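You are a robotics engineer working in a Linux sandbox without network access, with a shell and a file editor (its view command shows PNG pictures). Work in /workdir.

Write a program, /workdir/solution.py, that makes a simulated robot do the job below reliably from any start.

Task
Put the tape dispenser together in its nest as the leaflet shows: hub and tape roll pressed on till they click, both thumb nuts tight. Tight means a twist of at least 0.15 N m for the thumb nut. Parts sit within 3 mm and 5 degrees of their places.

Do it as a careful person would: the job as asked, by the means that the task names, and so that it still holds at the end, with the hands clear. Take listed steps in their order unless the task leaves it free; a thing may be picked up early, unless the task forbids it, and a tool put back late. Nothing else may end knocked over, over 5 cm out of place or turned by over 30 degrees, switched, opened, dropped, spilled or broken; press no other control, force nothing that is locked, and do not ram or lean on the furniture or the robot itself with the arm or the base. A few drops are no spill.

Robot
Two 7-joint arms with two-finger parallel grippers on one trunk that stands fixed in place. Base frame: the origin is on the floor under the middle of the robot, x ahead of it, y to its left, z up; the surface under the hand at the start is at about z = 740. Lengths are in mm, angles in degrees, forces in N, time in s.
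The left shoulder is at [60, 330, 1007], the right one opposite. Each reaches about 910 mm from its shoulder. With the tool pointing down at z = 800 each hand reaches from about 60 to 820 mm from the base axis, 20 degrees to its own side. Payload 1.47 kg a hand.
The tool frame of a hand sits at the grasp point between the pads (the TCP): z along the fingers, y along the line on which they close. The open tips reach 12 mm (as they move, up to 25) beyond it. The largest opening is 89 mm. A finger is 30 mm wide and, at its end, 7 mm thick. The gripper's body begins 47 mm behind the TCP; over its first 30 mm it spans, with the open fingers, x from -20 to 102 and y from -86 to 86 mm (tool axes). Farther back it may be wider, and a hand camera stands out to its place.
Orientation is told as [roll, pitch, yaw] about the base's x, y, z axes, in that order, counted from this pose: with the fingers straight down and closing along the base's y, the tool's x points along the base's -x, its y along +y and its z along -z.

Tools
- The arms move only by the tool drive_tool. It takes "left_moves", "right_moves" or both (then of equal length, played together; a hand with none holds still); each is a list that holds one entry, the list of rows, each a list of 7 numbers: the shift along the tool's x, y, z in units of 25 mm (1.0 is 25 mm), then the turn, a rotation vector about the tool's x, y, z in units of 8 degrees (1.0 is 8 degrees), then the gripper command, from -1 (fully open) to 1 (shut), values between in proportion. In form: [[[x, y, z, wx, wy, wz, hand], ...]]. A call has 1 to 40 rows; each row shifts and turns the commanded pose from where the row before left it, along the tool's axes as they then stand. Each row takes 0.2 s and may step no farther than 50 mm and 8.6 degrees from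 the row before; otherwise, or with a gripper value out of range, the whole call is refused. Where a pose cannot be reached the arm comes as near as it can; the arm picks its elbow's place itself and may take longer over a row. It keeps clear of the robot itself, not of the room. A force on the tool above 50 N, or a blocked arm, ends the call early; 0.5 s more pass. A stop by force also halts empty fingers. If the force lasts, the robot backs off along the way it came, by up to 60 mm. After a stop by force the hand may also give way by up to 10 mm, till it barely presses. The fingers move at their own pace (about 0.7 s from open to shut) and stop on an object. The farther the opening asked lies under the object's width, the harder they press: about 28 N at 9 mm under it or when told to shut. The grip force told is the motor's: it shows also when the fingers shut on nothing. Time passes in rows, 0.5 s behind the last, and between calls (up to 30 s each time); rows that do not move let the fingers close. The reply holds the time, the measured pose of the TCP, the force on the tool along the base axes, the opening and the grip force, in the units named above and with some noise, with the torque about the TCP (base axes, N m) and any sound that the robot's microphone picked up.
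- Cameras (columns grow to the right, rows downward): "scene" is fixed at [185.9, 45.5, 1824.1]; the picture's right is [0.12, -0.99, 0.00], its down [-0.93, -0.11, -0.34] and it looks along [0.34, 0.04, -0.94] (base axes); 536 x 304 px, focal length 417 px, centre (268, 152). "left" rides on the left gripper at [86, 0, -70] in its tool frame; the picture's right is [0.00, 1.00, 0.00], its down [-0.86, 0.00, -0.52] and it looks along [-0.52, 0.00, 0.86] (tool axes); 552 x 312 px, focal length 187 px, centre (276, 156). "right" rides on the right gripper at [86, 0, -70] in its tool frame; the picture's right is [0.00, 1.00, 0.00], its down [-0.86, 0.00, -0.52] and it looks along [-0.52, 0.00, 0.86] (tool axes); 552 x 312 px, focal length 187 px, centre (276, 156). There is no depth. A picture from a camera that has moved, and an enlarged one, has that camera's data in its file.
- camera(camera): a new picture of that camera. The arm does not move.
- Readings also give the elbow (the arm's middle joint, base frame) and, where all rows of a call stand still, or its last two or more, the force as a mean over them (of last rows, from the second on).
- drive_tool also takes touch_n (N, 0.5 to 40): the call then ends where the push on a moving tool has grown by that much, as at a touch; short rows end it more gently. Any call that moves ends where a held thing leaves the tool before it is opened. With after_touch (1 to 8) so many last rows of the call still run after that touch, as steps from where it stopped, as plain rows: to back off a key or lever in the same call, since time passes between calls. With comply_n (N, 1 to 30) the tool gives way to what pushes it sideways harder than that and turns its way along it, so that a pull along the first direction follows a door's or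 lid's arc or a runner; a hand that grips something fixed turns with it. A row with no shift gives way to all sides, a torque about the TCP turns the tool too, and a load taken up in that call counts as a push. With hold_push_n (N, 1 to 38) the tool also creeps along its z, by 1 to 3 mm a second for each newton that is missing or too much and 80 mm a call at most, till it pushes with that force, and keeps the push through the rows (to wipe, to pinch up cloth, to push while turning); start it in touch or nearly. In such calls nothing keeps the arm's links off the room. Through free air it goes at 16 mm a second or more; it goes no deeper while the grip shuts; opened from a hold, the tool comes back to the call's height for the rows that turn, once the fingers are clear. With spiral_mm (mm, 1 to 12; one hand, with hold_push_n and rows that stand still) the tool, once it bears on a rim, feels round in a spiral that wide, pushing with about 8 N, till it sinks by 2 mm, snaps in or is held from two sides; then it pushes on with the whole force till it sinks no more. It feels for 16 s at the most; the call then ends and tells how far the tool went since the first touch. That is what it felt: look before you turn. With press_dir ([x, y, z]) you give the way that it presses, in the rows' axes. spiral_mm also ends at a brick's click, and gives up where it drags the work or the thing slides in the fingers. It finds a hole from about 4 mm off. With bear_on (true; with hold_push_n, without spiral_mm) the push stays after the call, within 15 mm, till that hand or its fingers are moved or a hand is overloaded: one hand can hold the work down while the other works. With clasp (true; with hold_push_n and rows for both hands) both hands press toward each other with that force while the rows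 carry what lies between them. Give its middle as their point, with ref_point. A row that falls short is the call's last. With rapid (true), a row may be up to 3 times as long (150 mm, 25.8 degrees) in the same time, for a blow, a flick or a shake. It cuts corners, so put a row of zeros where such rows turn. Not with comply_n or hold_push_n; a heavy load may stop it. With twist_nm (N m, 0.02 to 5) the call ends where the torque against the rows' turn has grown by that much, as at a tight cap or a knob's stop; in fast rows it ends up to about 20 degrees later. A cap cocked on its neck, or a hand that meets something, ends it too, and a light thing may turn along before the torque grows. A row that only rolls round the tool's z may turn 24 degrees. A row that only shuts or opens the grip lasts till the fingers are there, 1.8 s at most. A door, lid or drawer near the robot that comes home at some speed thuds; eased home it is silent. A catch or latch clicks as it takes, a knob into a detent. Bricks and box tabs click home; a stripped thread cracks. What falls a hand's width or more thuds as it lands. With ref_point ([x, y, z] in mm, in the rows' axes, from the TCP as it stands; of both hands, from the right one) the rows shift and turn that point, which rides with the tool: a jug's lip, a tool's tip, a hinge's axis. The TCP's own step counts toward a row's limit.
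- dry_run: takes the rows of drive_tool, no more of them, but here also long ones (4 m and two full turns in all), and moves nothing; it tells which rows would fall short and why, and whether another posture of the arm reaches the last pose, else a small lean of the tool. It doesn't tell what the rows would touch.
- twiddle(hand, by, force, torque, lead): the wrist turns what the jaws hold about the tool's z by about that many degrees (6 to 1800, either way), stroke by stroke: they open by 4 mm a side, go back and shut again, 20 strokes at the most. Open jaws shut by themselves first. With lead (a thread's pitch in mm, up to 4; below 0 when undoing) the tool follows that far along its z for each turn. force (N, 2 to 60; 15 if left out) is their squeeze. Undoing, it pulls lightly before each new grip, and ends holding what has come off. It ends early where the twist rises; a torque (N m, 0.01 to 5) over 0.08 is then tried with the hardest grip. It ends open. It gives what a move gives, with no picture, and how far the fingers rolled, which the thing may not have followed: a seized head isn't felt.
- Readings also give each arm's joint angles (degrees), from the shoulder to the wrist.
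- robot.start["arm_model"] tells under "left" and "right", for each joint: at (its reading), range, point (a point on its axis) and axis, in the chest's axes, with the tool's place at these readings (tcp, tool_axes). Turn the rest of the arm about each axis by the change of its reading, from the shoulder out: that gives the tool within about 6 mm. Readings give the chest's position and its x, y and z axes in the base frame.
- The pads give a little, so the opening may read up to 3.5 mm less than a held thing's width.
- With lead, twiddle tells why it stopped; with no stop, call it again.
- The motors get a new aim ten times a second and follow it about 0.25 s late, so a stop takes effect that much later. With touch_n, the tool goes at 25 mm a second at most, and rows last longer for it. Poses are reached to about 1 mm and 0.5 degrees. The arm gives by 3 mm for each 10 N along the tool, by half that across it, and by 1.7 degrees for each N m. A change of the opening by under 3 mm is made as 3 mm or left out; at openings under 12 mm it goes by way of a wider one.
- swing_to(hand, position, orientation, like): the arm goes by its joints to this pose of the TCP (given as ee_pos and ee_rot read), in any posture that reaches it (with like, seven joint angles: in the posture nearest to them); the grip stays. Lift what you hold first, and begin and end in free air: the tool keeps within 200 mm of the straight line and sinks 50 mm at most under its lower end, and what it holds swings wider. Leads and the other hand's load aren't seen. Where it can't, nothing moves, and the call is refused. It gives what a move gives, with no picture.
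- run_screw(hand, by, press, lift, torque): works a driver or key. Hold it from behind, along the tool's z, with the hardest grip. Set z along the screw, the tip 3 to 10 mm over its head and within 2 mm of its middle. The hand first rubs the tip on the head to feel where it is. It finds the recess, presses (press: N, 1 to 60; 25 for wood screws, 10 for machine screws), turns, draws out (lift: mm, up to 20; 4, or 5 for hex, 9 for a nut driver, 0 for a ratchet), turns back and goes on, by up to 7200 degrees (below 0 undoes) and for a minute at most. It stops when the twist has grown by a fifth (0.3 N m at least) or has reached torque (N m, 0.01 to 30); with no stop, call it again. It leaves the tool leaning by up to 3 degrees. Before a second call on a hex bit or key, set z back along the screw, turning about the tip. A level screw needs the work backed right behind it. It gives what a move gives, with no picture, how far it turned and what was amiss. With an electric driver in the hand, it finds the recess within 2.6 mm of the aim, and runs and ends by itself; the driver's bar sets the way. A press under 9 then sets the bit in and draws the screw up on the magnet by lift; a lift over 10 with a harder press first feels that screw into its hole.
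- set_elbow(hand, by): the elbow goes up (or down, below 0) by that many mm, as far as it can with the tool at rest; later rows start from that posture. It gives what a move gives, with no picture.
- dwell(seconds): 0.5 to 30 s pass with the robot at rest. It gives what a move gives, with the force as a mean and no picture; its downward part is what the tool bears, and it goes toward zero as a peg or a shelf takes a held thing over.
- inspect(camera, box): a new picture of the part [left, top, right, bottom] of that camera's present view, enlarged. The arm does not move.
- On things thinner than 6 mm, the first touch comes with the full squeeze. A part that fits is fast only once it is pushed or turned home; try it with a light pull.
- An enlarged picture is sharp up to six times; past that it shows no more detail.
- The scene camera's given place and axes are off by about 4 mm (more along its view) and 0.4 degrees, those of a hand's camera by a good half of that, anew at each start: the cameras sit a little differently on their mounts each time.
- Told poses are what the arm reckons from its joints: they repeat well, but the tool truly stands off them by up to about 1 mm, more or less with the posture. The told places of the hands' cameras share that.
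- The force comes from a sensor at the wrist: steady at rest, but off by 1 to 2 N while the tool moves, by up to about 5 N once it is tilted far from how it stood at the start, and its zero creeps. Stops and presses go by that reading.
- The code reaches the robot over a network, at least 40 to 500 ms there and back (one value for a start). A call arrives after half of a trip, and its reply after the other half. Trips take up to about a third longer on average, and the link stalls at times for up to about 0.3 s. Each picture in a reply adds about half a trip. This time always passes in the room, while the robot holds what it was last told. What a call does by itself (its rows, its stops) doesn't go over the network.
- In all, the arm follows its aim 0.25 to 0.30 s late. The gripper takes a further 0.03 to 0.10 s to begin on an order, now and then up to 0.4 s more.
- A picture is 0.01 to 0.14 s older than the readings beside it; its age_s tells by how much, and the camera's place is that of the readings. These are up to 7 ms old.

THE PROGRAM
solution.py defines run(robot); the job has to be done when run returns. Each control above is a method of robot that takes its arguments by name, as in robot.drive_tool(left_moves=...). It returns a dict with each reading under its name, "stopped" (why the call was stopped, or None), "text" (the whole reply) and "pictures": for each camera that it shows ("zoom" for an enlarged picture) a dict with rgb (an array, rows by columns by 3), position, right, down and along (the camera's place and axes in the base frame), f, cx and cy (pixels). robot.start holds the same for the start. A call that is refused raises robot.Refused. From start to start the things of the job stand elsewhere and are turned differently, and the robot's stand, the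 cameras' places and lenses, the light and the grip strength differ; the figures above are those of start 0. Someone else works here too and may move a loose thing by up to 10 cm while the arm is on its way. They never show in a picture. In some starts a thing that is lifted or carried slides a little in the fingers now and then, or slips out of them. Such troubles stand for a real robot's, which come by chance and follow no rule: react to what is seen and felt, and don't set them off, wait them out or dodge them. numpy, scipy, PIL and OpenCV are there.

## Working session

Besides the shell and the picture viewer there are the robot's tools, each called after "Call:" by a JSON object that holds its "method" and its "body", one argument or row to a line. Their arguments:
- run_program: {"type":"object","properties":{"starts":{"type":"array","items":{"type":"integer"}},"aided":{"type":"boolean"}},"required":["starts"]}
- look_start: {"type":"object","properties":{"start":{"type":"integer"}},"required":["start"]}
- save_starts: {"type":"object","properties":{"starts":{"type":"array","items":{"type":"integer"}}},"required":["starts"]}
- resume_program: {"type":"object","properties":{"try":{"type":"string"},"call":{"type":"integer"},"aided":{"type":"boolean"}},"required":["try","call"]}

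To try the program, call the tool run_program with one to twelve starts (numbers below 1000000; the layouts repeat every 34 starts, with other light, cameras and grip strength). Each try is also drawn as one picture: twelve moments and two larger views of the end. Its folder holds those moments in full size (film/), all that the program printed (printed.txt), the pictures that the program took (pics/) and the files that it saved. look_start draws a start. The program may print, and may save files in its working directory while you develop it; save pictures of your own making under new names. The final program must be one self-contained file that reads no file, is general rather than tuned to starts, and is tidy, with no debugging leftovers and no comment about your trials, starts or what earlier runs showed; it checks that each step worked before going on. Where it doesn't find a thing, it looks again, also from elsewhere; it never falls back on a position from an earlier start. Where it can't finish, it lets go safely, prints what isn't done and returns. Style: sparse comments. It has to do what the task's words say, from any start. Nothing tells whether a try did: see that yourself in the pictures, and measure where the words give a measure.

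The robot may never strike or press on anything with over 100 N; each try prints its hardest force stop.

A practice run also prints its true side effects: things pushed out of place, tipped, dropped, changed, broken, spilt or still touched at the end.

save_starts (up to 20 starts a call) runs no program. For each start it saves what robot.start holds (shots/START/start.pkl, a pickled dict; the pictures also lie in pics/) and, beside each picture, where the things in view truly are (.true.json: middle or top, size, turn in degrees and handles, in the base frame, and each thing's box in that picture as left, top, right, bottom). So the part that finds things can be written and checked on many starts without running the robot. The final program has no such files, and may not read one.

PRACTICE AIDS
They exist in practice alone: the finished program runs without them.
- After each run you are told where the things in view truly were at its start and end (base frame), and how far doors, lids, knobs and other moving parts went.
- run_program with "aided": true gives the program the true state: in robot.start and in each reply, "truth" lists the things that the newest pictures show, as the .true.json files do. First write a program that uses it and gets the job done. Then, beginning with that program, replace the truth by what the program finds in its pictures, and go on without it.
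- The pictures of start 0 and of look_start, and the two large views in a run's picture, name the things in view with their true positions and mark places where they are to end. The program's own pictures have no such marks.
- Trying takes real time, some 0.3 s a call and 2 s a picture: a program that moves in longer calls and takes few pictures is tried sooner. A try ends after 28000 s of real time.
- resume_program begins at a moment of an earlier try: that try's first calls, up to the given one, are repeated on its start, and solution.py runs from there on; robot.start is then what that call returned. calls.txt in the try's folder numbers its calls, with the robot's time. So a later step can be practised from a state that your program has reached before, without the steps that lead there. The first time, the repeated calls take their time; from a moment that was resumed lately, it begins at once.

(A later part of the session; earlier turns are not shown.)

```bash
cd /workdir && sed -n 1,420p src/e_job.py
```

```text
# ---------------------------------------------------------------- the job

Grip = namedtuple("Grip", "point along width play")
Plan = namedtuple("Plan", "cost arm grip hold opening start goal")


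def cover_grip(angle, radius=53.8, z=41, width=4.7):
    return Grip((*arc(radius, angle, angle, 1, COVER_AXIS)[0], z), angle + 90, width, 5)


# Where the fingertips take each part, the heading of the held faces, their distance and the room to let go.
GRIPS = {FRAME: [Grip((-75.2, 22.5, 33), 51, 5.9, 8)],
         HUB: [Grip((0, 0, 18), 0, 19.5, 8)],
         TAPE: [Grip((0, side * 42, 30), 0, 15, 8) for side in (1, -1)],
         SLEEVE: [Grip((0, 0, 30), 0, 13, 5)],
         ROLLER: [Grip((0, 0, 28), 0, 28, 6)],
         COVER: [cover_grip(angle) for angle in (80, 95, 65, 105, 50)],
         PLATE: [Grip((*RIB_MIDDLE, 5), RIB_HEADING, 12, 8), Grip((*RIB_MIDDLE, 5), RIB_HEADING + 90, 30, 6)],
         NUT: [Grip((0, 0, 2.5), 0, 23, 4)]}
# The grip on a toppled part, and how far past its point a corner of the fingers reaches.
RIGHTING = {SLEEVE: (Grip((0, 0, 28), 0, 13, 5), 4.8), ROLLER: (Grip((0, 0, 28), 0, 28, 6), 12),
            COVER: (cover_grip(30, 54.4, 32, 3.2), 10), NUT: (Grip((0, 0, 2.5), 0, 23, 4), 9.8)}
# Each part with its seat in the frame, in the leaflet's order.
STEPS = [(FRAME, (0, 0, 0)), (HUB, (0, 0, 5.7)), (TAPE, (0, 0, 7.7)), (SLEEVE, (*PIN, 5.7)), (ROLLER, (*STUD_A, 5.7)),
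         (COVER, (*np.negative(COVER_AXIS), 5.7)), (PLATE, (*np.subtract(STUD_A, PLATE_HOLES[0]), 57)),
         (NUT, (*STUD_A, 60.5)), (NUT, (*STUD_B, 60.5))]
# How far over its seat a part meets its post, and how far over it the fingers let it go.
ENTRY = {FRAME: 5, HUB: 35.5, TAPE: 36, SLEEVE: 49.5, ROLLER: 67.5, COVER: 67.5, PLATE: 16, NUT: 12.5}
RELEASE = {FRAME: 0, HUB: 2, TAPE: 7, SLEEVE: 0, ROLLER: 0, COVER: 10, PLATE: 0, NUT: 7}
CLEAR_Z = TABLE_Z + 12 + STUD_TOP + 15
THREAD = 6  # turns of 1 mm that a thumb nut runs down
TIGHT = 0.18
GOOD_MATCH = 0.5


def plain_holds(grips, both_ways=True):
    """Ways to hold a part from above, as (cost, grip, tool pose in the grips' frame), the cheapest first."""
    found, yaws = [], (0, 180) if both_ways else (0,)
    for (rank, grip), yaw, tilt in product(enumerate(grips), yaws, (0, 10, -10, 20, -20, 28, 36)):
        low = 15 * np.sin(np.radians(tilt))
        T = pointing_down(grip.point, grip.along + yaw, tilt) @ pose((low, 0, -tip_reach(grip.width)))
        found.append((abs(tilt) + 2 * rank * both_ways, grip, raised(T, abs(low) - low ** 2 / 15)))
    return sorted(found, key=lambda hold: hold[0])


def shifting_holds(kind):
    """Holds that move a toppled part as it lies: by its two ends or, if it is round, by its sides."""
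    grips = [Grip((0, 0, 1.7), 0, GRIPS[kind][0].width, 6), Grip((0, 0, 1.7), 90, kind.height, 6)]
    if kind is COVER:
        grips = [Grip((x, 0, z), 0, kind.height, 6) for x, z in ((22, 3), (-22, 3), (40, 14), (-40, 8))]
    to_part = inv(raised(kind.lying(kind.rests[-1], np.zeros(3), 0), -TABLE_Z))
    return [(cost, grip, to_part @ T) for cost, grip, T in plain_holds(grips)]


def righting_holds(kind):
    """Slanted holds, with which a hand can have the part both lying and standing."""
    (grip, bite), found = RIGHTING[kind], []
    for yaw, tilt in product((0, 180) if kind.turns else (0,), (-44, -35, -27, 46, 55, 63, 70)):
        ahead = np.sign(tilt) * (bite - 15 * np.cos(np.radians(tilt)))
        tip = flat_pose(*grip.point, grip.along + yaw) @ pointing_down((ahead, 0, 0), 0, tilt)
        found.append((0, grip, tip @ pose((0, 0, -tip_reach(grip.width)))))
    return found


def upending_holds():
    """Slanted holds that take an upside-down nut with one corner of the fingers, to stand it on its edge."""
    grip = GRIPS[NUT][0]
    return [(0, grip, NUT.flip @ pointing_down((-1, 0, 1.7), 0, tilt) @ pose((15, 0, -tip_reach(grip.width))))
            for tilt in (63, 55)]


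def holds(kind, start, goal):
    if kind is NUT and lean(start) > 125:
        return upending_holds()
    if toppled(start) and kind in RIGHTING:
        return shifting_holds(kind) if toppled(goal) else righting_holds(kind)
    return plain_holds(GRIPS[kind], bool(kind.turns))


def spins(kind, T):
    """The poses in which the part lies just as at T."""
    ends = [T] + [T @ kind.flip] * int(toppled(T) and kind in (SLEEVE, ROLLER))
    return [E @ flat_pose(0, 0, 0, yaw) for E in ends for yaw in range(0, 1 if kind.turns else 360, 15)]


class Thing:
    def __init__(self, kind, seat=None):
        self.kind, self.seat, self.pose = kind, seat, None
        self.fitted, self.done, self.turned = False, False, 0

    @property
    def middle(self):
        return apply(self.pose, self.kind.middle)

    @property
    def corners(self):
        return apply(self.pose, self.kind.body.corners)


class Job:
    def __init__(self, robot):
        self.setbacks = (Trouble, robot.Refused, ValueError, cv2.error)
        self.arms = [Arm(robot, "left"), Arm(robot, "right")]
        self.parts = [Thing(kind, pose(seat)) for kind, seat in STEPS]
        self.nest, self.frame = Thing(NEST), self.parts[0]
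        self.things = [self.nest, Thing(REST), *self.parts]
        self.leaflet = np.zeros((0, 3))

    def seat(self, thing):
        in_frame = self.frame.fitted and thing is not self.frame
        return (self.frame.pose if in_frame else self.nest.pose @ FRAME_IN_NEST) @ thing.seat

    def covers(self, *without):
        return [(t.pose, t.kind.body) for t in self.parts if t.fitted and t not in without]

    # ------------------------------------------------------------ getting about

    @staticmethod
    def aloft(T, gap=OPEN, load=None):
        """T, raised till the hand and the points it carries pass over everything."""
        low = min(lowest(T, gap), np.inf if load is None else apply(T, load)[:, 2].min())
        return raised(T, max(CLEAR_Z - low, 0))

    def travel(self, arm, T):
        """Goes to T over everything on the table, turning the hand well in front of the leaflet."""
        for other in self.arms:
            if other is not arm and T is not arm.home and not np.allclose(other.aim, other.home, atol=5):
                self.travel(other, other.home)
        load = apply(arm.held, arm.load.kind.body.corners) if arm.load else None
        ends = [self.aloft(E, arm.gap, load) for E in (arm.aim, T)]
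        limit = self.leaflet[:, 0].min(initial=850) - 90
        inner = []
        if angle_between(T, arm.aim) > 30:
            inner = [pose((min(limit - E[0, 3], 0), 0, 0)) @ E for E in ends]
            erect = [self.aloft(straightened(E), arm.gap, load) for E in inner]
            inner = [S if tilt_of(E) > 22 and arm.reaches(S) else E for E, S in zip(inner, erect)]
        route = [arm.aim, ends[0], *inner, ends[1], T]
        arm.move(*[B for A, B in zip(route, route[1:-1]) if not (same(A, B) or same(B, T))], T)
        if not arm.load and abs(arm.joints[2]) > 25:
            arm.swing(T)

    # ------------------------------------------------------------ looking

    def scan(self, arm, x, y, height=390):
        """A view straight down on the table from over (x, y)."""
        T = pointing_down((x, y, TABLE_Z + height), 0, 15) @ pose(-arm.eye[:3, 3])
        while T[0, 3] > 600 and not arm.reaches(T):
            T = pose((-10, 0, 0)) @ T
        self.travel(arm, T)
        return arm.look(apply(T @ arm.eye, [(0, -72, 100), (0, 8, 100)]))

    def spot(self, views):
        """Updates the loose things that show in the views."""
        loose = [thing for thing in self.things if not thing.fitted]
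        found = [(quality, kind, T, view.camera[:3, 3]) for kind in KINDS if any(t.kind is kind for t in loose)
                 for view in views for quality, T in detect(view, kind) if quality > GOOD_MATCH]
        known = [thing for thing in self.things if thing.fitted]
        for quality, kind, T, eye in sorted(found, key=lambda f: -f[0]):
            points = apply(T, kind.patch.corners[::4])
            if any(t.kind.body.hit(apply(inv(t.pose), eye), apply(inv(t.pose), points), 1.3).mean() > 0.6
                   for t in known if t.kind.colour != "wood" or kind.colour == "wood"):
                continue
            middle = apply(T, kind.middle)
            if behind(self.leaflet, eye, middle) or abs(middle[1]) > 640:
                continue
            moves = [(25 if t.pose is None else np.linalg.norm(t.middle - middle), k)
                     for k, t in enumerate(loose) if t.kind is kind]
            if moves and (min(moves)[0] <= 25 or (quality > 0.7 and min(moves)[0] < 130)):
                known.append(loose.pop(min(moves)[1]))
                known[-1].pose = T
                note("spot", kind.name, quality, T)

    def survey(self):
        """Finds the nest, the leaflet and the parts, and how each camera sits."""
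        views = [self.scan(arm, x, y * arm.sign) for arm in self.arms
                 for x, y in ((410, 300), (590, 300), (750, 300), (720 if arm.sign > 0 else 450, 0))]
        self.leaflet = find_leaflet(views)
        views.append(self.scan(self.arms[1], 600, 0))
        quality, nest = max((f for view in views for f in detect(view, NEST)), key=lambda f: f[0], default=(0, 0))
        if quality < GOOD_MATCH:
            raise Trouble("the nest was not found")
        self.nest.pose, self.nest.fitted = nest, True
        for arm in self.arms[::-1]:
            away, close = self.nest.middle - arm.shoulder, []
            x, y, _ = self.nest.middle - unit(away * (1, 1, 0)) * max(np.hypot(*away[:2]) - 650, 0)
            for roll, height in ((90, 250), (90, 150), (0, 150), (-90, 150), (-90, 250)):
                self.travel(arm, pointing_down((x, y, TABLE_Z + height), heading(away) + roll))
                close.append(arm.look(self.nest.corners))
            self.nest.pose = calibrate(arm.mount, self.nest.pose, close)
            note("calibrated", arm.side, arm.mount, self.nest.pose)
        self.spot(views)
        note("survey", self.leaflet.min(0, initial=9999), self.leaflet.max(0, initial=0), views=views, items=[(t.pose, t.kind) for t in self.things if t.pose is not None])

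    def viewpoints(self, arm, p):
        """Up to three tool poses, well apart, from which the camera looks down on the point p."""
        options, eyes, poses = [], [], []
        for x, y, roll, tilt in product(range(-200, 121, 40), range(-120, 121, 40), (0, 60, -60), (15, 30, 45)):
            eye = np.array([p[0] + x, p[1] + y, TABLE_Z + 250])
            T = pointing_down(eye, heading(eye - arm.shoulder) + roll, tilt) @ pose(-arm.eye[:3, 3])
            u, v, w = apply(inv(T @ arm.eye), p)
            if abs(u) < w and -0.55 * w < v < 0.1 * w:
                options.append((np.hypot(x, y) + abs(roll) + 2 * tilt, eye, T))
        for _, eye, T in sorted(options, key=lambda option: option[0]):
            if len(eyes) < 3 and distance_to(eyes, eye) > 75 and self.rate(arm, T, OPEN, self.leaflet, 10):
                eyes.append(eye)
                poses.append(T)
        return poses

    def examine(self, kind, T):
        """Looks closely whether a part lies at about T. Gives the quality and its pose."""
        middle, views = apply(T, kind.middle), []
        arm = min(self.arms, key=lambda a: np.linalg.norm(a.shoulder - middle) + 40 * same(a.aim, a.home))
        for viewpoint in self.viewpoints(arm, middle):
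            self.travel(arm, viewpoint)
            views.append(arm.look(middle + grid(*[(kind.radius + 5,) * 2] * 2)[:, :3]))
        if len(views) < 2:
            return 0, T
        quality, T = fit_freely(kind, T, views)
        note("examine", kind.name, quality, T, views=views, items=[(T, kind)])
        return quality, T

    def search(self, thing, near):
        """Looks for a part from one place after another, starting nearest to where it was."""
        kind, seat = thing.kind, self.seat(thing)
        others = [(t.pose, t.kind.body) for t in self.parts if t.pose is not None and t.kind.colour == kind.colour]
        others += [(self.nest.pose, Shape((12, 17, *RIM)))] * (kind.colour == "grey")
        places = [(x, y) for x in (380, 510, 640, 770) for y in range(-450, 451, 100)]
        views, tried, best = [], [], (0, None)
        guesses = [(1, raised(seat, 6))] if distance_to(near, seat[:3, 3]) < 60 else []
        for x, y in sorted(places, key=lambda p: np.hypot(*(p - near[:2]))):
            views.append(self.scan(self.arms[int(y + 110 * np.sign(near[1]) < 0)], x, y, 350))
            self.spot(views[-1:])
            note("search", kind.name, x, y, views=views[-1:], items=[(t.pose, t.kind) for t in self.things if t.pose is not None])
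            guesses += detect_fallen(views, kind, others, self.leaflet)
            guesses += [] if thing.pose is None else [(0.9, thing.pose)]
            thing.pose, enough = None, max(0.75 - 0.01 * len(views), 0.55)
            for quality, T in sorted(guesses, key=lambda guess: -guess[0]):
                fresh = distance_to(tried, apply(T, kind.middle)) > 4
                if fresh and best[0] < enough and quality > max(0.7 - 0.05 * len(views), 0.35):
                    tried.append(apply(T, kind.middle))
                    best = max(best, self.examine(kind, T), key=lambda found: found[0])
            quality, T = best
            if quality >= enough:
                off, slack = (inv(seat) @ T)[:3, 3], 20 if kind in (HUB, TAPE, NUT) else 2
                thing.fitted = np.hypot(*off[:2]) < 2 and off[2] < slack and lean(T) < 2 and not kind.turns
                thing.pose = seat if thing.fitted else T
                return
        raise Trouble(f"the {kind.name} was not found")

    def sight(self, thing, plan):
        """Measures a part from over its grasp. Tells whether the plan still holds."""
        arm, kind = plan.arm, thing.kind
        over = self.aloft(plan.start @ plan.hold)
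        aside = pose(-60 * unit(over[:3, 0] * (1, 1, 0))) @ over
        if not self.rate(arm, aside, OPEN, self.leaflet, 10):
            aside = pose(-50 * unit((over[:3, 3] - arm.shoulder) * (1, 1, 0))) @ over
        views = []
        for T in (aside, over):
            self.travel(arm, T)
            views.append(arm.look(thing.corners))
        wide = arm.look()
        tilt = 8 if kind is PLATE or 1 < lean(plan.start) % 90 < 89 else 0
        spread = (6, 6, 4 if tilt else 1.5, tilt, tilt, 5 if kind.turns or toppled(plan.start) else 0)
        T, match = fit(kind.marks_at(plan.start), plan.start, views, spread, 4, pose(thing.middle),
                       grid((8, 0.8), (8, 0.8), (3, 1.5)))
        note("sight", kind.name, T, inv(plan.start) @ T, match, views=views + [wide], items=[(T, kind)])
        self.spot([wide])
        T = raised(T, max(TABLE_Z - apply(T, kind.body.corners)[:, 2].min(), 0))
        if kind is NUT and not toppled(T) and agreement(NUT_COLLAR, T, views[1]) > 0.2:
            T = T @ kind.flip
        thing.pose = T if match.min() > GOOD_MATCH - 0.1 * toppled(T) else None
        return thing.pose is T and self.rate(arm, T @ plan.hold, plan.opening, self.obstacles(thing, thing.middle))

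    def in_hand(self, arm):
        """Measures how the held part lies in the fingers."""
        kind, expected = arm.load.kind, arm.tool @ arm.held
        if arm.gap < 1:
            raise Trouble(f"the {kind.name} slipped out")
        view = arm.look(apply(expected, kind.body.corners))
        for tries in (grid(0, (1.5, 0.75), (9, 0.6), 0, (8, 2)), grid((4, 1), (1, 1), (18, 1), 0, (21, 3))):
            T, (match,) = fit(kind.marks_at(expected), expected, [view], (0.6, 1, 2, 0.5, 1.5, 1), 2,
                              arm.tool @ pose((0, 0, 17)), tries)
            note("in hand", pose((0, 0, -17)) @ inv(arm.tool) @ T @ inv(arm.held) @ pose((0, 0, 17)), match, arm.gap, views=[view], items=[(T, kind)], held=arm.held, tool=arm.tool)
            if match > GOOD_MATCH - 0.1:
                arm.held = inv(arm.tool) @ T
                return

    def sight_seat(self, thing, arm):
        """Measures, from where the hand is now, the nest and the frame in it."""
        covers = self.covers(self.frame) + ([(arm.tool @ arm.held, thing.kind.body)] if arm.load else [])
        view = arm.look(self.nest.corners, covers + self.covers())
        nest, (match,) = fit(NEST.marks, self.nest.pose, [view], (1, 1, 0, 0, 0, 0.2))
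        note("nest", inv(self.nest.pose) @ nest, match)
        if match > GOOD_MATCH:
            self.nest.pose = nest
        if not self.frame.fitted:
            return
        view.covers[1:], T = covers, self.nest.pose @ FRAME_IN_NEST
        T, match = fit(NESTED_FRAME_MARKS, T, [view], (0.5, 0.5, 0, 0, 0, 0.3), 1, T @ pose(FRAME.middle),
                       grid((1, 0.5), (1, 0.5)))
        note("frame", inv(self.nest.pose @ FRAME_IN_NEST) @ T, match, views=[view], items=[(T, FRAME)])
        self.frame.pose = T

    # ------------------------------------------------------------ planning

    def obstacles(self, without, near):
        points = np.vstack([self.leaflet] + [apply(t.pose, t.kind.body.points) for t in self.things
                                             if t is not without and t.pose is not None])
        distance = np.linalg.norm(points[:, :2] - near[:2], axis=1)
        return points[distance < 130 + 1.3 * (points[:, 2] - TABLE_Z)]

    @staticmethod
    def rate(arm, T, gap, points, least=0.5, lift=0):
        """The cost of having the hand at T and `lift` over it, or None where it can't be."""
        if tilt_of(T) > 72 or not (arm.reaches(T) and arm.reaches(raised(T, lift))):
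            return None
        room = clearance(T, gap, points[points[:, 2] > lowest(T, gap) - 10])
        balks = sum(angle_between(T, B) < 20 and distance_to(B[:3, 3], T[:3, 3]) < 70 for B in arm.balked)
        cost = (arm.roll(T) / 100) ** 2 + max(tilt_of(T) - 40, 0) / 5 + 12 / min(room + 1, 10) + 10 * balks
        return cost if room > least else None

    def plan(self, thing, start, goals):
        """The cheapest way to take the part from `start` to one of the goals, or None."""
        kind, best = thing.kind, None
        here = self.obstacles(thing, start[:3, 3])
        there = [self.obstacles(thing, goal[:3, 3]) for goal in goals]

        def ways(arm, hold, place, gap, points):
            return [(cost, gap, T) for T in spins(kind, place)
                    if (cost := self.rate(arm, T @ hold, gap, points, 0.5, CLEAR_Z - T[2, 3]))]

        for (cost, grip, hold), arm in product(holds(kind, start, goals[0]), self.arms):
            if best and best.cost < cost + 2.4:
                break
            picks = [(c + extra, gap, T) for extra, spare in ((0, 18), (3, 7))
                     for c, gap, T in ways(arm, hold, start, grip.width + spare, here)]
            puts = picks and [way for goal, points in zip(goals, there)
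                              for way in ways(arm, hold, goal, grip.width + grip.play, points)]
            if puts:
                pick, put = (min(options, key=lambda way: way[0]) for options in (picks, puts))
                if not best or cost + pick[0] + put[0] < best.cost:
                    best = Plan(cost + pick[0] + put[0], arm, grip, hold, pick[1], pick[2], put[2])
        return best

    def relay(self, thing, goal):
        """A plan that stands the part on a free spot from which it can go to its goal, or else one that lays
        a toppled part where it can be stood up."""
        kind = thing.kind
        taken = np.vstack([apply(t.pose, t.kind.body.points) for t in self.things if t.pose is not None])
        places = [np.array([x, y, TABLE_Z]) for x in range(380, 740, 40) for y in range(-360, 361, 40)]
        places = [place for place in places if distance_to(taken, place) > max(kind.radius + 10, 40)]
        centre = (450, 0.5 * thing.middle[1] * toppled(thing.pose))
        places = sorted(places, key=lambda p: distance_to(p, centre) - min(distance_to(taken, p), 120))[:10]
        lifts = (0, 3, 6, 12) if kind is NUT and toppled(thing.pose) else (0,)
        for rest, place in product(kind.rests[:1 + toppled(thing.pose)], places):
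            puts, onward = [kind.lying(np.eye(3), place, yaw) for yaw in range(0, kind.turns or 1, 45)], [goal]
            if rest is not kind.rests[0]:
                onward = [raised(T, min(lifts[-1], 6)) for T in puts]
                puts = [kind.lying(rest, place, yaw) for yaw in range(0, 360, 90)]
            for lift, T in product(lifts, puts):
                first = self.plan(thing, thing.pose, [raised(T, lift)])
                second = first and self.plan(thing, T, onward)
                if second and second.cost < 25:
                    return first
        return None

    # ------------------------------------------------------------ handling

    def pick(self, thing, plan):
        arm, kind = plan.arm, thing.kind
        grasp = thing.pose @ plan.hold
        way = thing.pose[:3, 2] * (kind.height - plan.grip.point[2] + 8)
        if toppled(thing.pose):
            way = 35 * unit(UP - grasp[2, 1] * grasp[:3, 1])
        arm.asked_gap = plan.opening
        arm.settle(pose(way) @ grasp)
        if not arm.feel(-way):
            short = np.linalg.norm(arm.tool[:3, 3] - grasp[:3, 3])
            if short > 3:
                raise Trouble(f"the fingers met something at the {kind.name}")
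            arm.move(raised(arm.aim, 0.7))
        arm.jaws(0)
        if abs(arm.gap - plan.grip.width) > 2.5:
            arm.jaws(plan.opening)
            raise Trouble(f"the fingers missed the {kind.name}")
        x, _, z = (inv(arm.tool) @ grasp)[:3, 3]
        arm.load, arm.held, arm.heard = thing, pose((x, 0, z)) @ inv(plan.hold), ""
        note("closed", arm.gap, inv(arm.tool) @ grasp)
        arm.move(pose(12 * unit(way)) @ arm.aim, stride=8)

    def carry(self, arm, goal):
        """Takes the held part over a goal and looks how it lies in the fingers."""
        self.travel(arm, self.aloft(goal @ inv(arm.held), arm.gap, apply(arm.held, arm.load.kind.body.corners)))
        self.in_hand(arm)

    @staticmethod
    def let_go(arm, play=5):
        if arm.asked_gap == 0 and arm.gap > 1:
            arm.jaws(arm.gap + play)
        arm.load = None
        if lowest(arm.tool, arm.gap) < CLEAR_Z - 2:
            arm.withdraw(UP * (CLEAR_Z - lowest(arm.tool, arm.gap)))
        if arm.asked_gap < OPEN or arm.gap < OPEN - 5:
            arm.jaws(OPEN)

    def set_down(self, arm, goal):
        thing = arm.load
        self.carry(arm, goal)
        if arm.play(arm.line(arm.aim, raised(goal, 6) @ inv(arm.held)), touch_n=6):
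            arm.feel(-10 * UP, 3, 1.5)
        self.let_go(arm, 10)
        thing.pose = raised(goal, TABLE_Z - apply(goal, thing.kind.body.corners)[:, 2].min())

    def insert(self, thing, plan):
        arm, kind = plan.arm, thing.kind
        spin = pose(R=(inv(self.seat(thing)) @ plan.goal)[:3, :3])

        def tool_at(height):
```

```bash
cd /workdir && sed -n 421,900p src/e_job.py
```

```text
            return raised(self.seat(thing) @ spin, height) @ inv(arm.held)

        def height():
            return (arm.tool @ arm.held)[2, 3] - self.seat(thing)[2, 3]

        self.carry(arm, plan.goal)
        end = RELEASE[kind] - (0 if kind is TAPE else 2)
        for attempt in range(4):
            arm.lower(tool_at(ENTRY[kind] + 15))
            self.sight_seat(thing, arm)
            self.in_hand(arm)
            arm.settle(tool_at(ENTRY[kind] + 2.5))
            for force in (4, 8):
                arm.feel(UP * (end - height()), force, 2.5)
                note("down", inv(self.seat(thing) @ spin) @ arm.tool @ arm.held, arm.force)
                if not RELEASE[kind] + 3 < height() < ENTRY[kind] - 3:
                    break
            if height() > RELEASE[kind] + 3 and attempt:
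                arm.play([arm.aim] * 10, hold_push_n=8, spiral_mm=4, press_dir=(-arm.tool[2, :3]).tolist())
                arm.aim = arm.tool
                note("spiral", inv(self.seat(thing) @ spin) @ arm.tool @ arm.held, arm.force)
            if height() < RELEASE[kind] + 3 or (kind in (HUB, TAPE) and height() < 20):
                return self.let_go(arm, plan.grip.play)
            arm.withdraw(UP * (ENTRY[kind] + 8 - height()))
        raise Trouble(f"the {kind.name} does not go on")

    def rise(self, thing, arm):
        """Looks how far over its seat a part lies. A part that isn't there counts as loose again."""
        kind, seat = thing.kind, self.seat(thing)
        marks = NESTED_FRAME_MARKS if kind is FRAME else kind.marks
        pivot = seat @ pose((*COVER_EYE, 0)) if kind is COVER else seat
        above = apply(seat, kind.middle + 120 * UP)
        for elsewhere in (False, True):
            if elsewhere:
                self.travel(arm, pointing_down(above, heading(above - arm.shoulder)) @ pose((60, 0, 0)))
            view = arm.look(apply(seat, kind.body.corners), self.covers(self.frame, thing))
            T, (match,) = fit(marks, seat, [view], (0.5, 0.5, 4, 0.2, 0.2, 3 if kind.turns else 0), 3, pivot,
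                              grid((1, 1), (1, 1), (20, 1), 0, 0, (6, 1.5) if kind is COVER else 0))
            note("confirm", inv(seat) @ T, match, views=[view], items=[(T, kind)])
            if match > GOOD_MATCH - 0.15:
                thing.fitted = True
                thing.pose = flat_pose(*T[:2, 3], seat[2, 3], heading(T[:, 0])) if kind is FRAME else seat
                return T[2, 3] - seat[2, 3]
        thing.fitted = False
        raise Trouble(f"the {kind.name} is not at its seat")

    def bring(self, thing, aside=False):
        """One pick of the part, which takes it to its seat or to a free spot on the way there. Where no hand
        gets at it, a neighbour is moved instead. Tells whether the part was moved."""
        goal = raised(self.seat(thing), RELEASE[thing.kind])
        plan = not (aside or toppled(thing.pose)) and self.plan(thing, thing.pose, [goal])
        relay = (not plan or plan.cost > 33 or lean(thing.pose) > 20) and self.relay(thing, goal)
        plan = relay or plan
        if not plan:
            near = [t for t in self.parts if t is not thing and not t.fitted and t.pose is not None
                    and distance_to(t.corners, thing.middle) < 80]
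            if aside or not near:
                raise Trouble(f"no hand can take the {thing.kind.name}")
            self.persist(lambda t: self.bring(t, True), min(near, key=lambda t: distance_to(t.corners, thing.middle)))
            return False
        note("plan", thing.kind.name, "relay" if relay else "", plan.cost, plan.arm.side, plan.grip.along, tilt_of(plan.hold), plan.opening, plan.goal)
        if not self.sight(thing, plan):
            return False
        self.pick(thing, plan)
        if relay:
            self.set_down(plan.arm, plan.goal)
        else:
            self.insert(thing, plan)
            self.rise(thing, plan.arm)
        return True

    # ------------------------------------------------------------ driving home

    def stances(self, thing, tip, gap, step=15):
        """For each arm and heading, the cost and the pose of an upright hand with its fingertips at `tip`."""
        points = self.obstacles(thing, tip)
        for arm in self.arms:
            ahead = heading(tip - arm.shoulder)
            poses = [pointing_down(tip + tip_reach(gap) * UP, ahead + roll) for roll in range(-135, 136, step)]
            yield arm, [(self.rate(arm, T, gap, points, 1, 40), T) for T in poses]

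    def press_home(self, thing):
        kind = thing.kind
        gap = 0 if kind is HUB else OPEN
        top = apply(thing.pose, UP * kind.height)
        options = [(cost + np.linalg.norm(T - arm.aim) / 100, arm, T)
                   for arm, rated in self.stances(thing, top, gap) for cost, T in rated if cost]
        if not options:
            raise Lost(f"no hand can press the {kind.name}")
        _, arm, T = min(options, key=lambda option: option[0])

        def clicked():
            return any(sound in a.heard for a in self.arms for sound in ("snap", "click"))

        self.travel(arm, self.aloft(T))
        arm.jaws(gap)
        arm.settle(raised(T, 24))
        if arm.feel(-32 * UP, 4, 3):
            raise Trouble(f"the {kind.name} is not where it was put")
        note("top", arm.tool[2, 3] - T[2, 3])
        arm.press(clicked)
        note("pressed", clicked(), arm.tool[2, 3] - T[2, 3])
        self.let_go(arm)
        if not clicked():
            raise Trouble(f"the {kind.name} has not clicked")

    def tighten(self, nut):
        """Runs the nut down in strokes that keep the fingers clear of the plate's rib, till it is tight."""
        grip = GRIPS[NUT][0]
        gap = grip.width + grip.play
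        arcs = [(arm, [T for _, T in run]) for arm, rated in self.stances(nut, apply(nut.pose, 4 * UP), gap, 3)
                for free, run in groupby(rated, lambda r: bool(r[0])) if free]
        arm, arc_poses = max(arcs, key=lambda a: min(len(a[1]), 49) - abs(a[0].roll(a[1][len(a[1]) // 2])) / 100
                             - np.linalg.norm(a[1][0] - a[0].aim) / 200)
        middle, stroke = arc_poses[len(arc_poses) // 2], min(3 * (len(arc_poses) - 1), 144)
        self.travel(arm, self.aloft(middle))
        first = middle @ flat_pose(0, 0, 0, -stroke / 2)

        def thread_left():
            return max(THREAD - nut.turned / 360, 0)

        def twist(angle, step, torque):
            """One stroke. Tells whether it met that torque."""
            nonlocal first
            unloaded = arm.force
            arm.jaws(0)
            free = arm.play([arm.aim @ flat_pose(0, 0, a / 360, a) for a in steps(0, angle, step)], twist_nm=torque)
            angle = turn_vector(first[:3, :3].T @ arm.tool[:3, :3])[2]
            nut.turned += angle
            note("stroke", nut.turned, angle, free, arm.force - unloaded, arm.torque, arm.gap, arm.heard)
            first = pose(0.1 * free * np.clip(arm.force - unloaded, -3, 3) * (1, 1, 0)) @ first
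            arm.jaws(gap)
            arm.play([raised(first, thread_left()) @ flat_pose(0, 0, 0, a) for a in steps(angle, 0, 22)])
            return not free

        arm.asked_gap = gap + 2
        arm.settle(raised(first, 20))
        if not arm.feel((thread_left() - 20) * UP):
            raise Trouble("the fingers met something at the thumb nut")
        limit, stalls = nut.turned + 8 * 360, 0
        while nut.turned < limit and stalls < 6:
            if twist(stroke, 23 if thread_left() > 1 else 6, 0.12):
                stalls += 1
                for _ in range(3):
                    twist(14, 2, 0.35)
                if twist(30, 2, TIGHT):
                    self.let_go(arm)
                    if self.rise(nut, arm) < 2 or thread_left() < 0.5:
                        return
                    break
        raise Trouble("the thumb nut does not get tight")

    def cover_angle(self, cover, arm):
        """How far the cover, which swings freely on its stud, stands out from its place."""
        seat = self.seat(cover)
        above = apply(seat, (0, 0, 150))
        self.travel(arm, pointing_down(above, heading(above - arm.shoulder)) @ pose((-50, 0, 0)))
        view = arm.look(apply(seat, COVER.body.corners), self.covers(self.frame, cover))
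        T, _ = fit([(face(50, COVER_WALL), PLAIN)], seat, [view], (0.3, 0.3, 0.3, 0, 0, 4), 1,
                   seat @ pose((*COVER_EYE, 0)), grid(0, 0, 0, 0, 0, (8, 0.4)))
        note("cover", inv(seat) @ T, _, views=[view], shapes=[(T, face(50, COVER_WALL).source)])
        return heading((inv(seat) @ T)[:, 0])

    def align_cover(self, cover):
        """Nudges the cover into place: inward by its back, outward by its free end."""
        arm, extra = min(self.arms, key=lambda a: np.linalg.norm(a.tool[:3, 3] - cover.middle)), [0, 0]
        angle = self.cover_angle(cover, arm)
        for _ in range(4):
            if abs(angle) < 1.2:
                return
            inward, seat = int(angle > 0), self.seat(cover)
            spot = seat @ flat_pose(*COVER_AXIS, 41, 45 if inward else 23.5)
            tip, way, lever = ((63.2, 0, 0), -spot[:3, 0], 1.04) if inward else ((58.4, -15, 0), spot[:3, 1], 1.36)
            T = min((pointing_down(apply(spot, tip) + tip_reach(0) * UP, heading(spot[:3, 1]) + yaw) for yaw in (0, 180)),
                    key=lambda T: abs(arm.roll(T)))
            run_up = lever * abs(angle) + 4
            arm.asked_gap = 0
            self.travel(arm, self.aloft(pose(-run_up * way) @ T, 0))
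            arm.settle(pose(14 * UP - run_up * way) @ T)
            if arm.feel(-14 * UP):
                arm.feel((run_up + extra[inward]) * way, 8, 1)
                note("nudge", inv(T) @ arm.tool, arm.force)
                arm.withdraw(-3 * way)
            self.let_go(arm)
            angle = self.cover_angle(cover, arm)
            extra[inward] += np.clip(lever * angle * (2 * inward - 1), -2, 2)
        raise Trouble("the palm cover stands askew")

    # ------------------------------------------------------------ the whole

    def recover(self):
        """Frees the hands after a setback; a part that is still held goes back to where it lay."""
        for arm in self.arms:
            if not (arm.load and arm.gap < 1):
                arm.balked.append(arm.tool)
            if arm.load and arm.gap > 1:
                arm.withdraw(10 * UP)
                self.set_down(arm, arm.load.pose)
            elif arm.load:
                arm.load.pose = arm.tool @ arm.held
            self.let_go(arm)

    def persist(self, step, thing):
        """Repeats a step on a part till it is through, finding the part anew after each setback."""
        near, setback, history = self.nest.middle, None, []
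        for _ in range(16):
            try:
                if setback:
                    self.recover()
                if thing.pose is not None:
                    near = thing.middle
                if not thing.fitted and (setback or thing.pose is None):
                    thing.pose = setback = None
                    self.search(thing, near)
                    near = thing.middle
                if step(thing):
                    return
            except self.setbacks as trouble:
                note("TROUBLE", trouble, "" if isinstance(trouble, Trouble) else _tb.format_exc())
                setback = trouble
                history.append(str(trouble))
                if history.count(history[-1]) > 3:
                    break
        raise Lost(setback or f"the {thing.kind.name} could not be taken")

    def clear_away(self, thing):
        """Takes a part out of the room that the dispenser needs."""
        room = Shape((0, 90, grown(FRAME_OUTLINE, 16)))
        points = apply(inv(self.seat(self.frame)) @ thing.pose, thing.kind.body.points)
        thing.fitted = False
        if not room.hit(1e4 * UP, points, 1).any():
            return True
        self.bring(thing, aside=True)
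        return False

    def install(self, thing):
        if not thing.fitted:
            self.bring(thing)
        if thing.fitted:
            finish = {HUB: self.press_home, TAPE: self.press_home, COVER: self.align_cover, NUT: self.tighten}
            if thing.kind in finish:
                finish[thing.kind](thing)
            for arm in self.arms:
                arm.heard = ""
            thing.done = True
        return thing.done

    def begin(self):
        for arm in self.arms:
            y = arm.sign * np.clip(arm.sign * arm.tool[1, 3], 300, 450)
            arm.move(pose((400, y, TABLE_Z + 320), arm.tool[:3, :3]))
        for arm in self.arms:
            arm.swing(arm.home)
        self.survey()

    def do(self):
        try:
            self.begin()
        except self.setbacks:
            note("TROUBLE", _tb.format_exc())
            self.begin()
        for thing in self.parts[1:]:
            if thing.pose is not None or thing.kind is not NUT:  # a nut can lie hidden under the plate
                self.persist(self.clear_away, thing)
        for thing in self.parts:
            self.persist(self.install, thing)
        cover = next(thing for thing in self.parts if thing.kind is COVER)
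        cover.done = False  # tightening can shake it out of place
        self.persist(self.install, cover)

    def park(self):
        """Puts down what is still held and takes the hands away."""
        for arm in sorted(self.arms, key=lambda a: not a.load):
            try:
                if arm.load:
                    self.recover()
                self.let_go(arm)
                self.travel(arm, arm.home)
            except self.setbacks as trouble:
                print(f"The {arm.side} arm is not parked: {trouble}.")


def run(robot):
    job = Job(robot)
    try:
        job.do()
    except (Lost, *job.setbacks) as trouble:
        note("Lost:", trouble)
        print(f"Stopped: {trouble}.")
    job.park()
    left = [thing.kind.name for thing in job.parts if not thing.done]
    print(f"Not done: {', '.join(left)}." if left else "The dispenser is assembled.")
```

```bash
cd /workdir && cat src/c_vision.py
```

```text
# ---------------------------------------------------------------- vision

def colour_masks(rgb):
    """Sorts the pixels by hue, which glare leaves alone."""
    r, g, b = cv2.split(rgb)
    across, along = 0.866 * (g - b), r - (g + b) / 2
    hue = (np.degrees(np.arctan2(across, along)) + 30) % 360 - 30
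    chroma, value = np.hypot(across, along), rgb.max(2)
    vivid = chroma > 0.15 * value + 5
    teal = vivid & (np.abs(hue - 186) < 12)
    table_hue = np.median(hue[teal]) if teal.mean() > 0.05 else 186
    masks = {"table": vivid & (np.abs(hue - table_hue) < 12),
             "orange": vivid & (hue > -8) & (hue < 22),
             "wood": vivid & (hue >= 22) & (hue < 47),
             "yellow": (chroma > 0.06 * value + 12) & (hue >= 47) & (hue < 70),
             "blue": (chroma > 0.25 * value + 12) & (hue >= table_hue + 14) & (hue < 260)}
    masks["grey"] = ~np.any(list(masks.values()), 0)
    return {name: mask.astype(np.float32) for name, mask in masks.items()}


def sample(image, pixels, how=cv2.INTER_LINEAR):
    pixels = pixels.astype(np.float32)
    return cv2.remap(image, pixels[..., 0], pixels[..., 1], how)


class View:
    """A picture with its camera. `mount` corrects the told camera pose; `covers` are the (pose, shape) in the way."""

    def __init__(self, picture, mount, covers=()):
        self.rgb = cv2.GaussianBlur(np.asarray(picture["rgb"], np.float32), (0, 0), 0.7)
        self.masks = colour_masks(self.rgb)
        self.size = np.array(self.rgb.shape[1::-1])
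        self.f, self.centre = picture["f"], np.array([picture["cx"], picture["cy"]]) - 0.5
        self.told, self.mount, self.covers = camera_pose(picture), mount, list(covers)

    @property
    def camera(self):
        return self.told @ small_move(self.mount)

    def project(self, P):
        Q = apply(inv(self.camera), P)
        return Q[..., :2] / np.maximum(Q[..., 2:], 1) * self.f + self.centre

    def on_level(self, pixels, z):
        camera = self.camera
        flat = (np.asarray(pixels, float) - self.centre) / self.f
        rays = flat @ camera[:3, :2].T + camera[:3, 2]
        return camera[:3, 3] + rays * (z - camera[2, 3]) / np.minimum(rays[..., 2:], -0.05)

    def shows(self, P, margin=3):
        pixels = self.project(P)
        seen = ((pixels > margin) & (pixels < self.size - 1 - margin)).all(1)
        for T, shape in self.covers:
            seen &= ~shape.hit(apply(inv(T), self.camera[:3, 3]), apply(inv(T), P), 1)
        return seen

    @cached_property
    def grain_lines(self):
        """At each pixel the doubled angle of the edge there as a vector, short where it is faint."""
        gx, gy = (cv2.Sobel(self.rgb, -1, *order) for order in ((1, 0), (0, 1)))
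        xx, yy, xy = (cv2.GaussianBlur(g.sum(2), (0, 0), 1) for g in (gx * gx, gy * gy, gx * gy))
        return np.dstack([xx - yy, 2 * xy]) / (xx + yy + 4 * np.median(xx + yy) + 1)[..., None]

    def trace(self, T, shape):
        """The shape's outline where it is in view: points, outward directions, their pixels and pixels per mm."""
        step = np.clip(np.ptp(shape.corners, axis=0).max() / 30, 0.5, 3)
        P, N, along = shape.outline(apply(inv(T), self.camera[:3, 3]), step)
        P, N, along = apply(T, P), N @ T[:3, :3].T, along @ T[:3, :3].T
        seen = self.shows(P)
        P, N, along = P[seen], N[seen], along[seen]
        pixels = self.project(P)
        outward, tangent = (self.project(P + 0.1 * N) - pixels) * 10, unit(self.project(P + 0.1 * along) - pixels)
        return P, N, pixels, outward - tangent * (outward * tangent).sum(1)[:, None]

    def edges(self, T, shape, inside, reach):
        """Looks for the shape's outline up to `reach` mm from where pose T puts it. Gives, for each outline point
        in view, the point, its outward direction, how far outward the edge is (nan if none) and a pixel's size."""
        P, N, pixels, outward = self.trace(T, shape)
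        grain = 1 / np.linalg.norm(outward, axis=1)
        if not len(P):
            return P, N, grain, grain
        coloured = inside in self.masks
        half = int(np.clip((reach if coloured else min(reach, 1.2)) / np.median(grain), 2, 60)) + 2
        s = np.arange(-half, half + 0.1, 0.5)
        lines = np.clip(pixels[:, None] + s[:, None] * unit(outward)[:, None], 0, self.size - 1)
        rgb = sample(self.rgb, lines, cv2.INTER_CUBIC)
        change = rgb[:, :-2] - rgb[:, 2:]
        if not coloured:
            drop = change @ (0.7, 0.3, 0) * inside if inside else 0.7 * np.linalg.norm(change, axis=2)
        elif reach > 1:
            member = sample(self.masks[inside], lines)
            drop = 5 * (member[:, :-2] - member[:, 2:])
        else:
            member = sample(self.masks[inside], lines)
            contrast = np.array([[1.0, 0, 0]]) if inside == "wood" else unit(rgb[:, 0] - rgb[:, -1])
            drop = (change * contrast[:, None]).sum(2)
            drop *= (member[:, :len(s) // 2].max(1) > 0.5)[:, None] & (member[:, -1:] < 0.5)
        peaks = (drop[:, 1:-1] >= np.maximum(drop[:, :-2], drop[:, 2:])) & (drop[:, 1:-1] > 1.5)
        merit = peaks * np.sqrt(np.abs(drop[:, 1:-1])) * (1 - 0.6 * np.abs(s[2:-2]) / half)
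        k = merit.argmax(1) + 1
        a, b, c = (drop[np.arange(len(k)), k + j] for j in (-1, 0, 1))
        shift = 0.25 * (a - c) / np.minimum(a - 2 * b + c, -1e-6)
        return P, N, np.where(peaks.any(1), (s[k + 1] + shift) * grain, np.nan), grain


def camera_pose(picture):
    u, _, v = np.linalg.svd(np.array([picture["right"], picture["down"], picture["along"]], float).T)
    return pose(picture["position"], u @ v)


def edge_rows(view, T, marks, reach):
    """Edge measurements of one view: points, directions, offsets, weights, and the share that fits."""
    P, N, off, grain = (np.concatenate(x) for x in zip(*[view.edges(T, *mark, reach) for mark in marks]))
    found = np.isfinite(off)
    share = np.sum(np.abs(off[found]) < 0.3 + 0.7 * grain[found]) / max(len(off), 30)
    P, N, off, grain = P[found], N[found], off[found], grain[found]
    return P, N, off, np.sqrt(16 / max(len(off), 32)) / (0.1 + 0.2 * grain), share


def agreement(marks, T, view, moves=np.eye(4)[None]):
    """How well the marks run along the view's edges after each of the moves, up to 1."""
    P, _, _, outward = (np.concatenate(x) for x in zip(*[view.trace(T, shape) for shape, _ in marks]))
    if len(P) < 10:
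        return np.zeros(len(moves))
    u, v = unit(outward).T
    lines = sample(view.grain_lines, view.project(P @ moves[:, :3, :3].transpose(0, 2, 1) + moves[:, None, :3, 3]))
    return (lines[..., 0] @ (u * u - v * v) + lines[..., 1] @ (2 * u * v)) / len(P)


def leverage(P, N, frame):
    """How far each point moves along N for a small move (mm, degrees) of `frame` along and about its own axes."""
    N = N @ frame[:3, :3]
    return np.c_[N, np.radians(np.cross(apply(inv(frame), P), N))]


def robust_step(J, off, weight, so_far, spread, reach):
    step = np.zeros(J.shape[1])
    for scale in (reach, reach / 2, reach / 3, reach / 3):
        w = weight / np.sqrt(1 + ((off - J @ step) / scale) ** 2)
        A, b = np.vstack([J * w[:, None], np.diag(1 / spread)]), np.r_[off * w, -so_far / spread]
        step = np.linalg.lstsq(A, b, rcond=None)[0]
    return step


def grid(*spans):
    """All small moves within the spans (mm along, then degrees about three axes), given as (span, step) or 0."""
    axes = [np.arange(-span[0], span[0] + 1e-6, span[1]) if span else [0] for span in (spans + (0,) * 6)[:6]]
    return np.stack(np.meshgrid(*axes), -1).reshape(-1, 6)


def fit(marks, T, views, spread, reach=2, frame=None, tries=None):
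    """Moves pose T till the marks lie on the views' edges, starting from the best of `tries`. `spread` is how far
    it is likely off along and about the axes of `frame`. Gives the pose and how well it agrees with each view."""
    frame = T if frame is None else frame
    local, spread, x = inv(frame) @ T, np.maximum(spread, 1e-3), np.zeros(6)
    if tries is not None:
        moves = np.tile(np.eye(4), (len(tries), 1, 1))
        moves[:, :3, 3], moves[:, :3, :3] = tries[:, :3], Rotation.from_rotvec(tries[:, 3:], degrees=True).as_matrix()
        scores = sum(agreement(marks, T, view, frame @ moves @ inv(frame)) for view in views)
        x += tries[np.argmax(scores - 0.005 * np.log1p((tries / spread) ** 2).sum(1))]
    for reach in [r for r in (reach, reach, reach / 2, reach / 4) if r > 1] + [1, 0.7, 0.7]:
        moved = frame @ small_move(x)
        rows = [edge_rows(view, moved @ local, marks, reach)[:4] for view in views]
        P, N, off, weight = (np.concatenate(r) for r in zip(*rows))
        x += robust_step(leverage(P, N, moved), off, weight / max(reach / 2, 1), x, np.hypot(spread, x / 2), reach)
    T = frame @ small_move(x) @ local
    return T, np.concatenate([agreement(marks, T, view) for view in views])


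def calibrate(mount, nest, views):
    """Finds, from views of the nest, how a camera truly sits (into `mount`) and where the nest is."""
    spread, x = np.array([2.5, 2.5, 2.5, 0.25, 0.25, 0.25, 20, 20, 1e-3, 1e-3, 1e-3, 10]), np.zeros(12)
    for reach in (10, 6, 3, 1, 0.7, 0.7):
        T, rows = nest @ small_move(x[6:]), []
        for view in views:
            P, N, off, weight, _ = edge_rows(view, T, NEST.marks, reach)
            rows.append((np.c_[-leverage(P, N, view.camera), leverage(P, N, T)], off, weight))
        x += robust_step(*(np.concatenate(r) for r in zip(*rows)), x, spread, reach)
        mount[:] = x[:6]
    return nest @ small_move(x[6:])


def match_patch(view, mask, kind, patch, at, poses):
    """Slides the patch, in each pose, over the mask around a point: the best score and pose."""
    cell, play = np.clip(kind.radius / 40, 0.6, 3), 0.6 * kind.radius
    eye, z = view.camera[:3, 3], at[2]
    slant = np.hypot(*(at - eye)[:2]) / (eye[2] - z)
    inner, extra = int((kind.radius + slant * kind.height + 8) / cell), int(play / cell)
    offsets = np.arange(-inner - extra, inner + extra + 1) * cell
    pixels = view.project(at + np.stack(np.meshgrid(offsets, offsets, [0]), -1)[:, :, 0])
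    picture = sample(mask - 0.4, pixels) + 0.4
    best = (-1, None)
    for T in poses:
        rays = apply(T, patch.corners) - eye
        shadow = eye[:2] + rays[:, :2] * (z - eye[2]) / rays[:, 2:]
        centring = at[:2] - (shadow.min(0) + shadow.max(0)) / 2
        inside = np.zeros((2 * inner + 1,) * 2, np.float32)
        patch.paint(inside, (shadow + centring - at[:2]) / cell + inner)
        around = cv2.dilate(inside, cv2.getStructuringElement(cv2.MORPH_ELLIPSE, (13, 13)))
        around -= cv2.dilate(inside, np.ones((3, 3)))
        scores = cv2.matchTemplate(picture, inside / inside.sum() - around / around.sum(), cv2.TM_CCORR)
        _, score, _, where = cv2.minMaxLoc(cv2.GaussianBlur(scores, (3, 3), 0))
        if score > best[0]:
            best = (score, pose((*(centring + (np.array(where) - extra) * cell), 0)) @ T)
    return best


def detect(view, kind):
    """Things of that kind standing on the table in the view, as (quality, pose)."""
    eye, z = view.camera[:3, 3], TABLE_Z + kind.patch.corners[:, 2].mean()
    mask = cv2.morphologyEx(view.masks[kind.colour], cv2.MORPH_OPEN, np.ones((3, 3)))
    loops, _ = cv2.findContours(mask.astype(np.uint8), cv2.RETR_LIST, cv2.CHAIN_APPROX_SIMPLE)
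    span = np.ptp(kind.patch.corners[:, :2], axis=0).max() / 2
    found = []
    for loop in loops:
        if cv2.contourArea(loop, True) > -12:
            continue
        (x, y), radius = cv2.minEnclosingCircle(view.on_level(loop[:, 0], z)[:, :2].astype(np.float32))
        if not 0.65 * span < radius < 2.2 * kind.radius or np.hypot(x - eye[0], y - eye[1]) > 1.6 * (eye[2] - z):
            continue
        at = np.array([x, y, z])
        poses = [kind.lying(np.eye(3), at, yaw) for yaw in range(0, kind.turns or 1, 10)]
        score, T = match_patch(view, view.masks[kind.colour], kind, kind.patch, at, poses)
        if score > 0.3:
            tilt = 15 if kind is PLATE else 0
            spread = (9, 9, 8 if tilt else 0, tilt, tilt, 9 if kind.turns else 0)
            T, (match,) = fit(kind.marks, T, [view], spread, 6, tries=None if kind.turns else grid((6, 1), (6, 1)))
            found.append((match * score ** 0.3 * view.shows(apply(T, kind.patch.corners)).mean(), T))
    return found


def fit_freely(kind, T, views):
    """Fits a part that may lie anyhow, by random tries that close in on it. Lying flat is preferred, best
    on the table or the nest's board. Gives the quality and the pose."""
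    rng, spread, marks = np.random.default_rng(0), np.array([3, 3, 6, 15, 15, 5]), kind.marks_at(T)
    for scale in (2, 1.2, 0.6):
        tries = rng.normal(size=(2000, 6)) * rng.random((2000, 1)) * spread * scale
        T, match = fit(marks, T, views, spread, 3, pose(apply(T, kind.middle)), tries)
    middle, options = apply(T, kind.middle), [(match.mean() - 0.08, T)]
    rest, axis = (kind.rests[-1], 2) if toppled(T) else (kind.rests[0], 0)
    top = middle if toppled(T) else middle + T[:3, 2] * kind.height / 2
    flat = kind.lying(rest, top, heading(T[:, axis]) - heading(rest[:, axis]))
    for floor, play in ((0, 0), (12, 0), (middle[2] - apply(flat, kind.middle)[2], 4)):
        tries = grid((3, 1), (3, 1), (play, 2))
        T, match = fit(marks, raised(flat, floor), views, (2, 2, play, 0, 0, 3), 2, pose(middle), tries)
        options.append((match.mean() - 0.01 * play, T))
    quality, T = max(options, key=lambda option: option[0])
    points = apply(T, kind.patch.points)
    if kind.colour != "grey":
        quality *= min(5 * np.mean([sample(v.masks[kind.colour], v.project(points)[None]) for v in views]), 1)
    return quality * (points[:, 2].min() > TABLE_Z - 6), T


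def blobs(view, mask, kind):
    """Points just over the table behind which the mask has a blob of about that kind's size, the clearest first."""
    size = (0.75 if kind is TAPE else 0.45) * kind.radius * view.f / (view.camera[2, 3] - TABLE_Z)
    near, far = (cv2.GaussianBlur(mask, (0, 0), k * size, borderType=cv2.BORDER_CONSTANT) for k in (1, 2.5))
    response = near - 0.7 * far
    v, u = np.nonzero((response == cv2.dilate(response, np.ones((15, 15)))) & (response > 0.06))
    order = np.argsort(-response[v, u])
    return view.on_level(np.c_[u, v][order], TABLE_Z + min(kind.middle[2], 0.5 * kind.radius))


def detect_fallen(views, kind, others, leaflet):
    """Parts of that kind in the last view that lie any way up or on other things, as (quality, pose).
    The earlier views tell their height. `others` are the known (pose, shape) of like colour."""
    view, found = views[-1], []
    known = np.zeros(view.size[::-1], np.float32)
    for T, shape in others:
        shape.paint(known, view.project(apply(T, shape.corners)))
    mask = view.masks[kind.colour] * (1 - 0.7 * cv2.dilate(known, np.ones((3, 3))))
    eye = view.camera[:3, 3]
    spots = [at for at in blobs(view, mask, kind) if view.shows(at[None])[0] and not behind(leaflet, eye, at)]
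    for at, rest in product(spots[:4], kind.rests):
        patch, span = (kind.patch, kind.turns or 1) if rest is kind.rests[0] else (kind.body, 360)
        score, T = match_patch(view, mask, kind, patch, at, [kind.lying(rest, at, yaw) for yaw in range(0, span, 10)])
        middle = apply(T, kind.middle)
        seeing = [other for other in views if other.shows(middle[None], 10)[0]][-4:]
        if score > 0.25 and len(seeing) > 1:
            ray = np.r_[unit(eye - middle), 0, 0, 0]
            tries = np.vstack([grid((4.5, 1.5), (4.5, 1.5)) + s * ray for s in range(0, 100, 3)])
            T, _ = fit(kind.marks_at(T), T, seeing, (4, 4, 10, 0, 0, 5), 3, pose(middle), tries)
            found.append(fit_freely(kind, T, seeing))
    return found


def find_leaflet(views):
    """Points on the leaflet, which leans back from a line behind which no view shows the table."""
    cells = np.stack(np.meshgrid(steps(700, 1000, 4), steps(-520, 520, 4), [TABLE_Z]), -1)[:, :, 0]
    seen = np.array([view.shows(cells.reshape(-1, 3)).reshape(cells.shape[:2]) for view in views])
    bare = seen & [sample(view.masks["table"], view.project(cells)) > 0.5 for view in views]
    picture = np.float32(seen.any(0) - 2 * bare.any(0))
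    x, y = np.meshgrid(steps(-60, 60, 4), steps(-260, 260, 4))
    options = []
    for yaw in range(-9, 10):
        depth = x + y * np.radians(yaw)
        foot = (np.abs(depth) < 24) * np.where((depth > 0) & (np.abs(y) < LEAFLET_WIDTH / 2), 1, -1)
        _, score, _, (i, j) = cv2.minMaxLoc(cv2.matchTemplate(picture, np.float32(foot), cv2.TM_CCORR))
        options.append((score, *(cells[j, i] + (60, 260, 0)), yaw))
    return apply(flat_pose(*max(options)[1:]), LEAFLET)


def behind(points, eye, p):
    """Whether p, seen from eye, lies on or behind the surface that the points make up."""
    ray = unit(p - eye)
    return np.any((np.linalg.norm(np.cross(points - p, ray), axis=1) < 8) & ((points - p) @ ray < 0))
```

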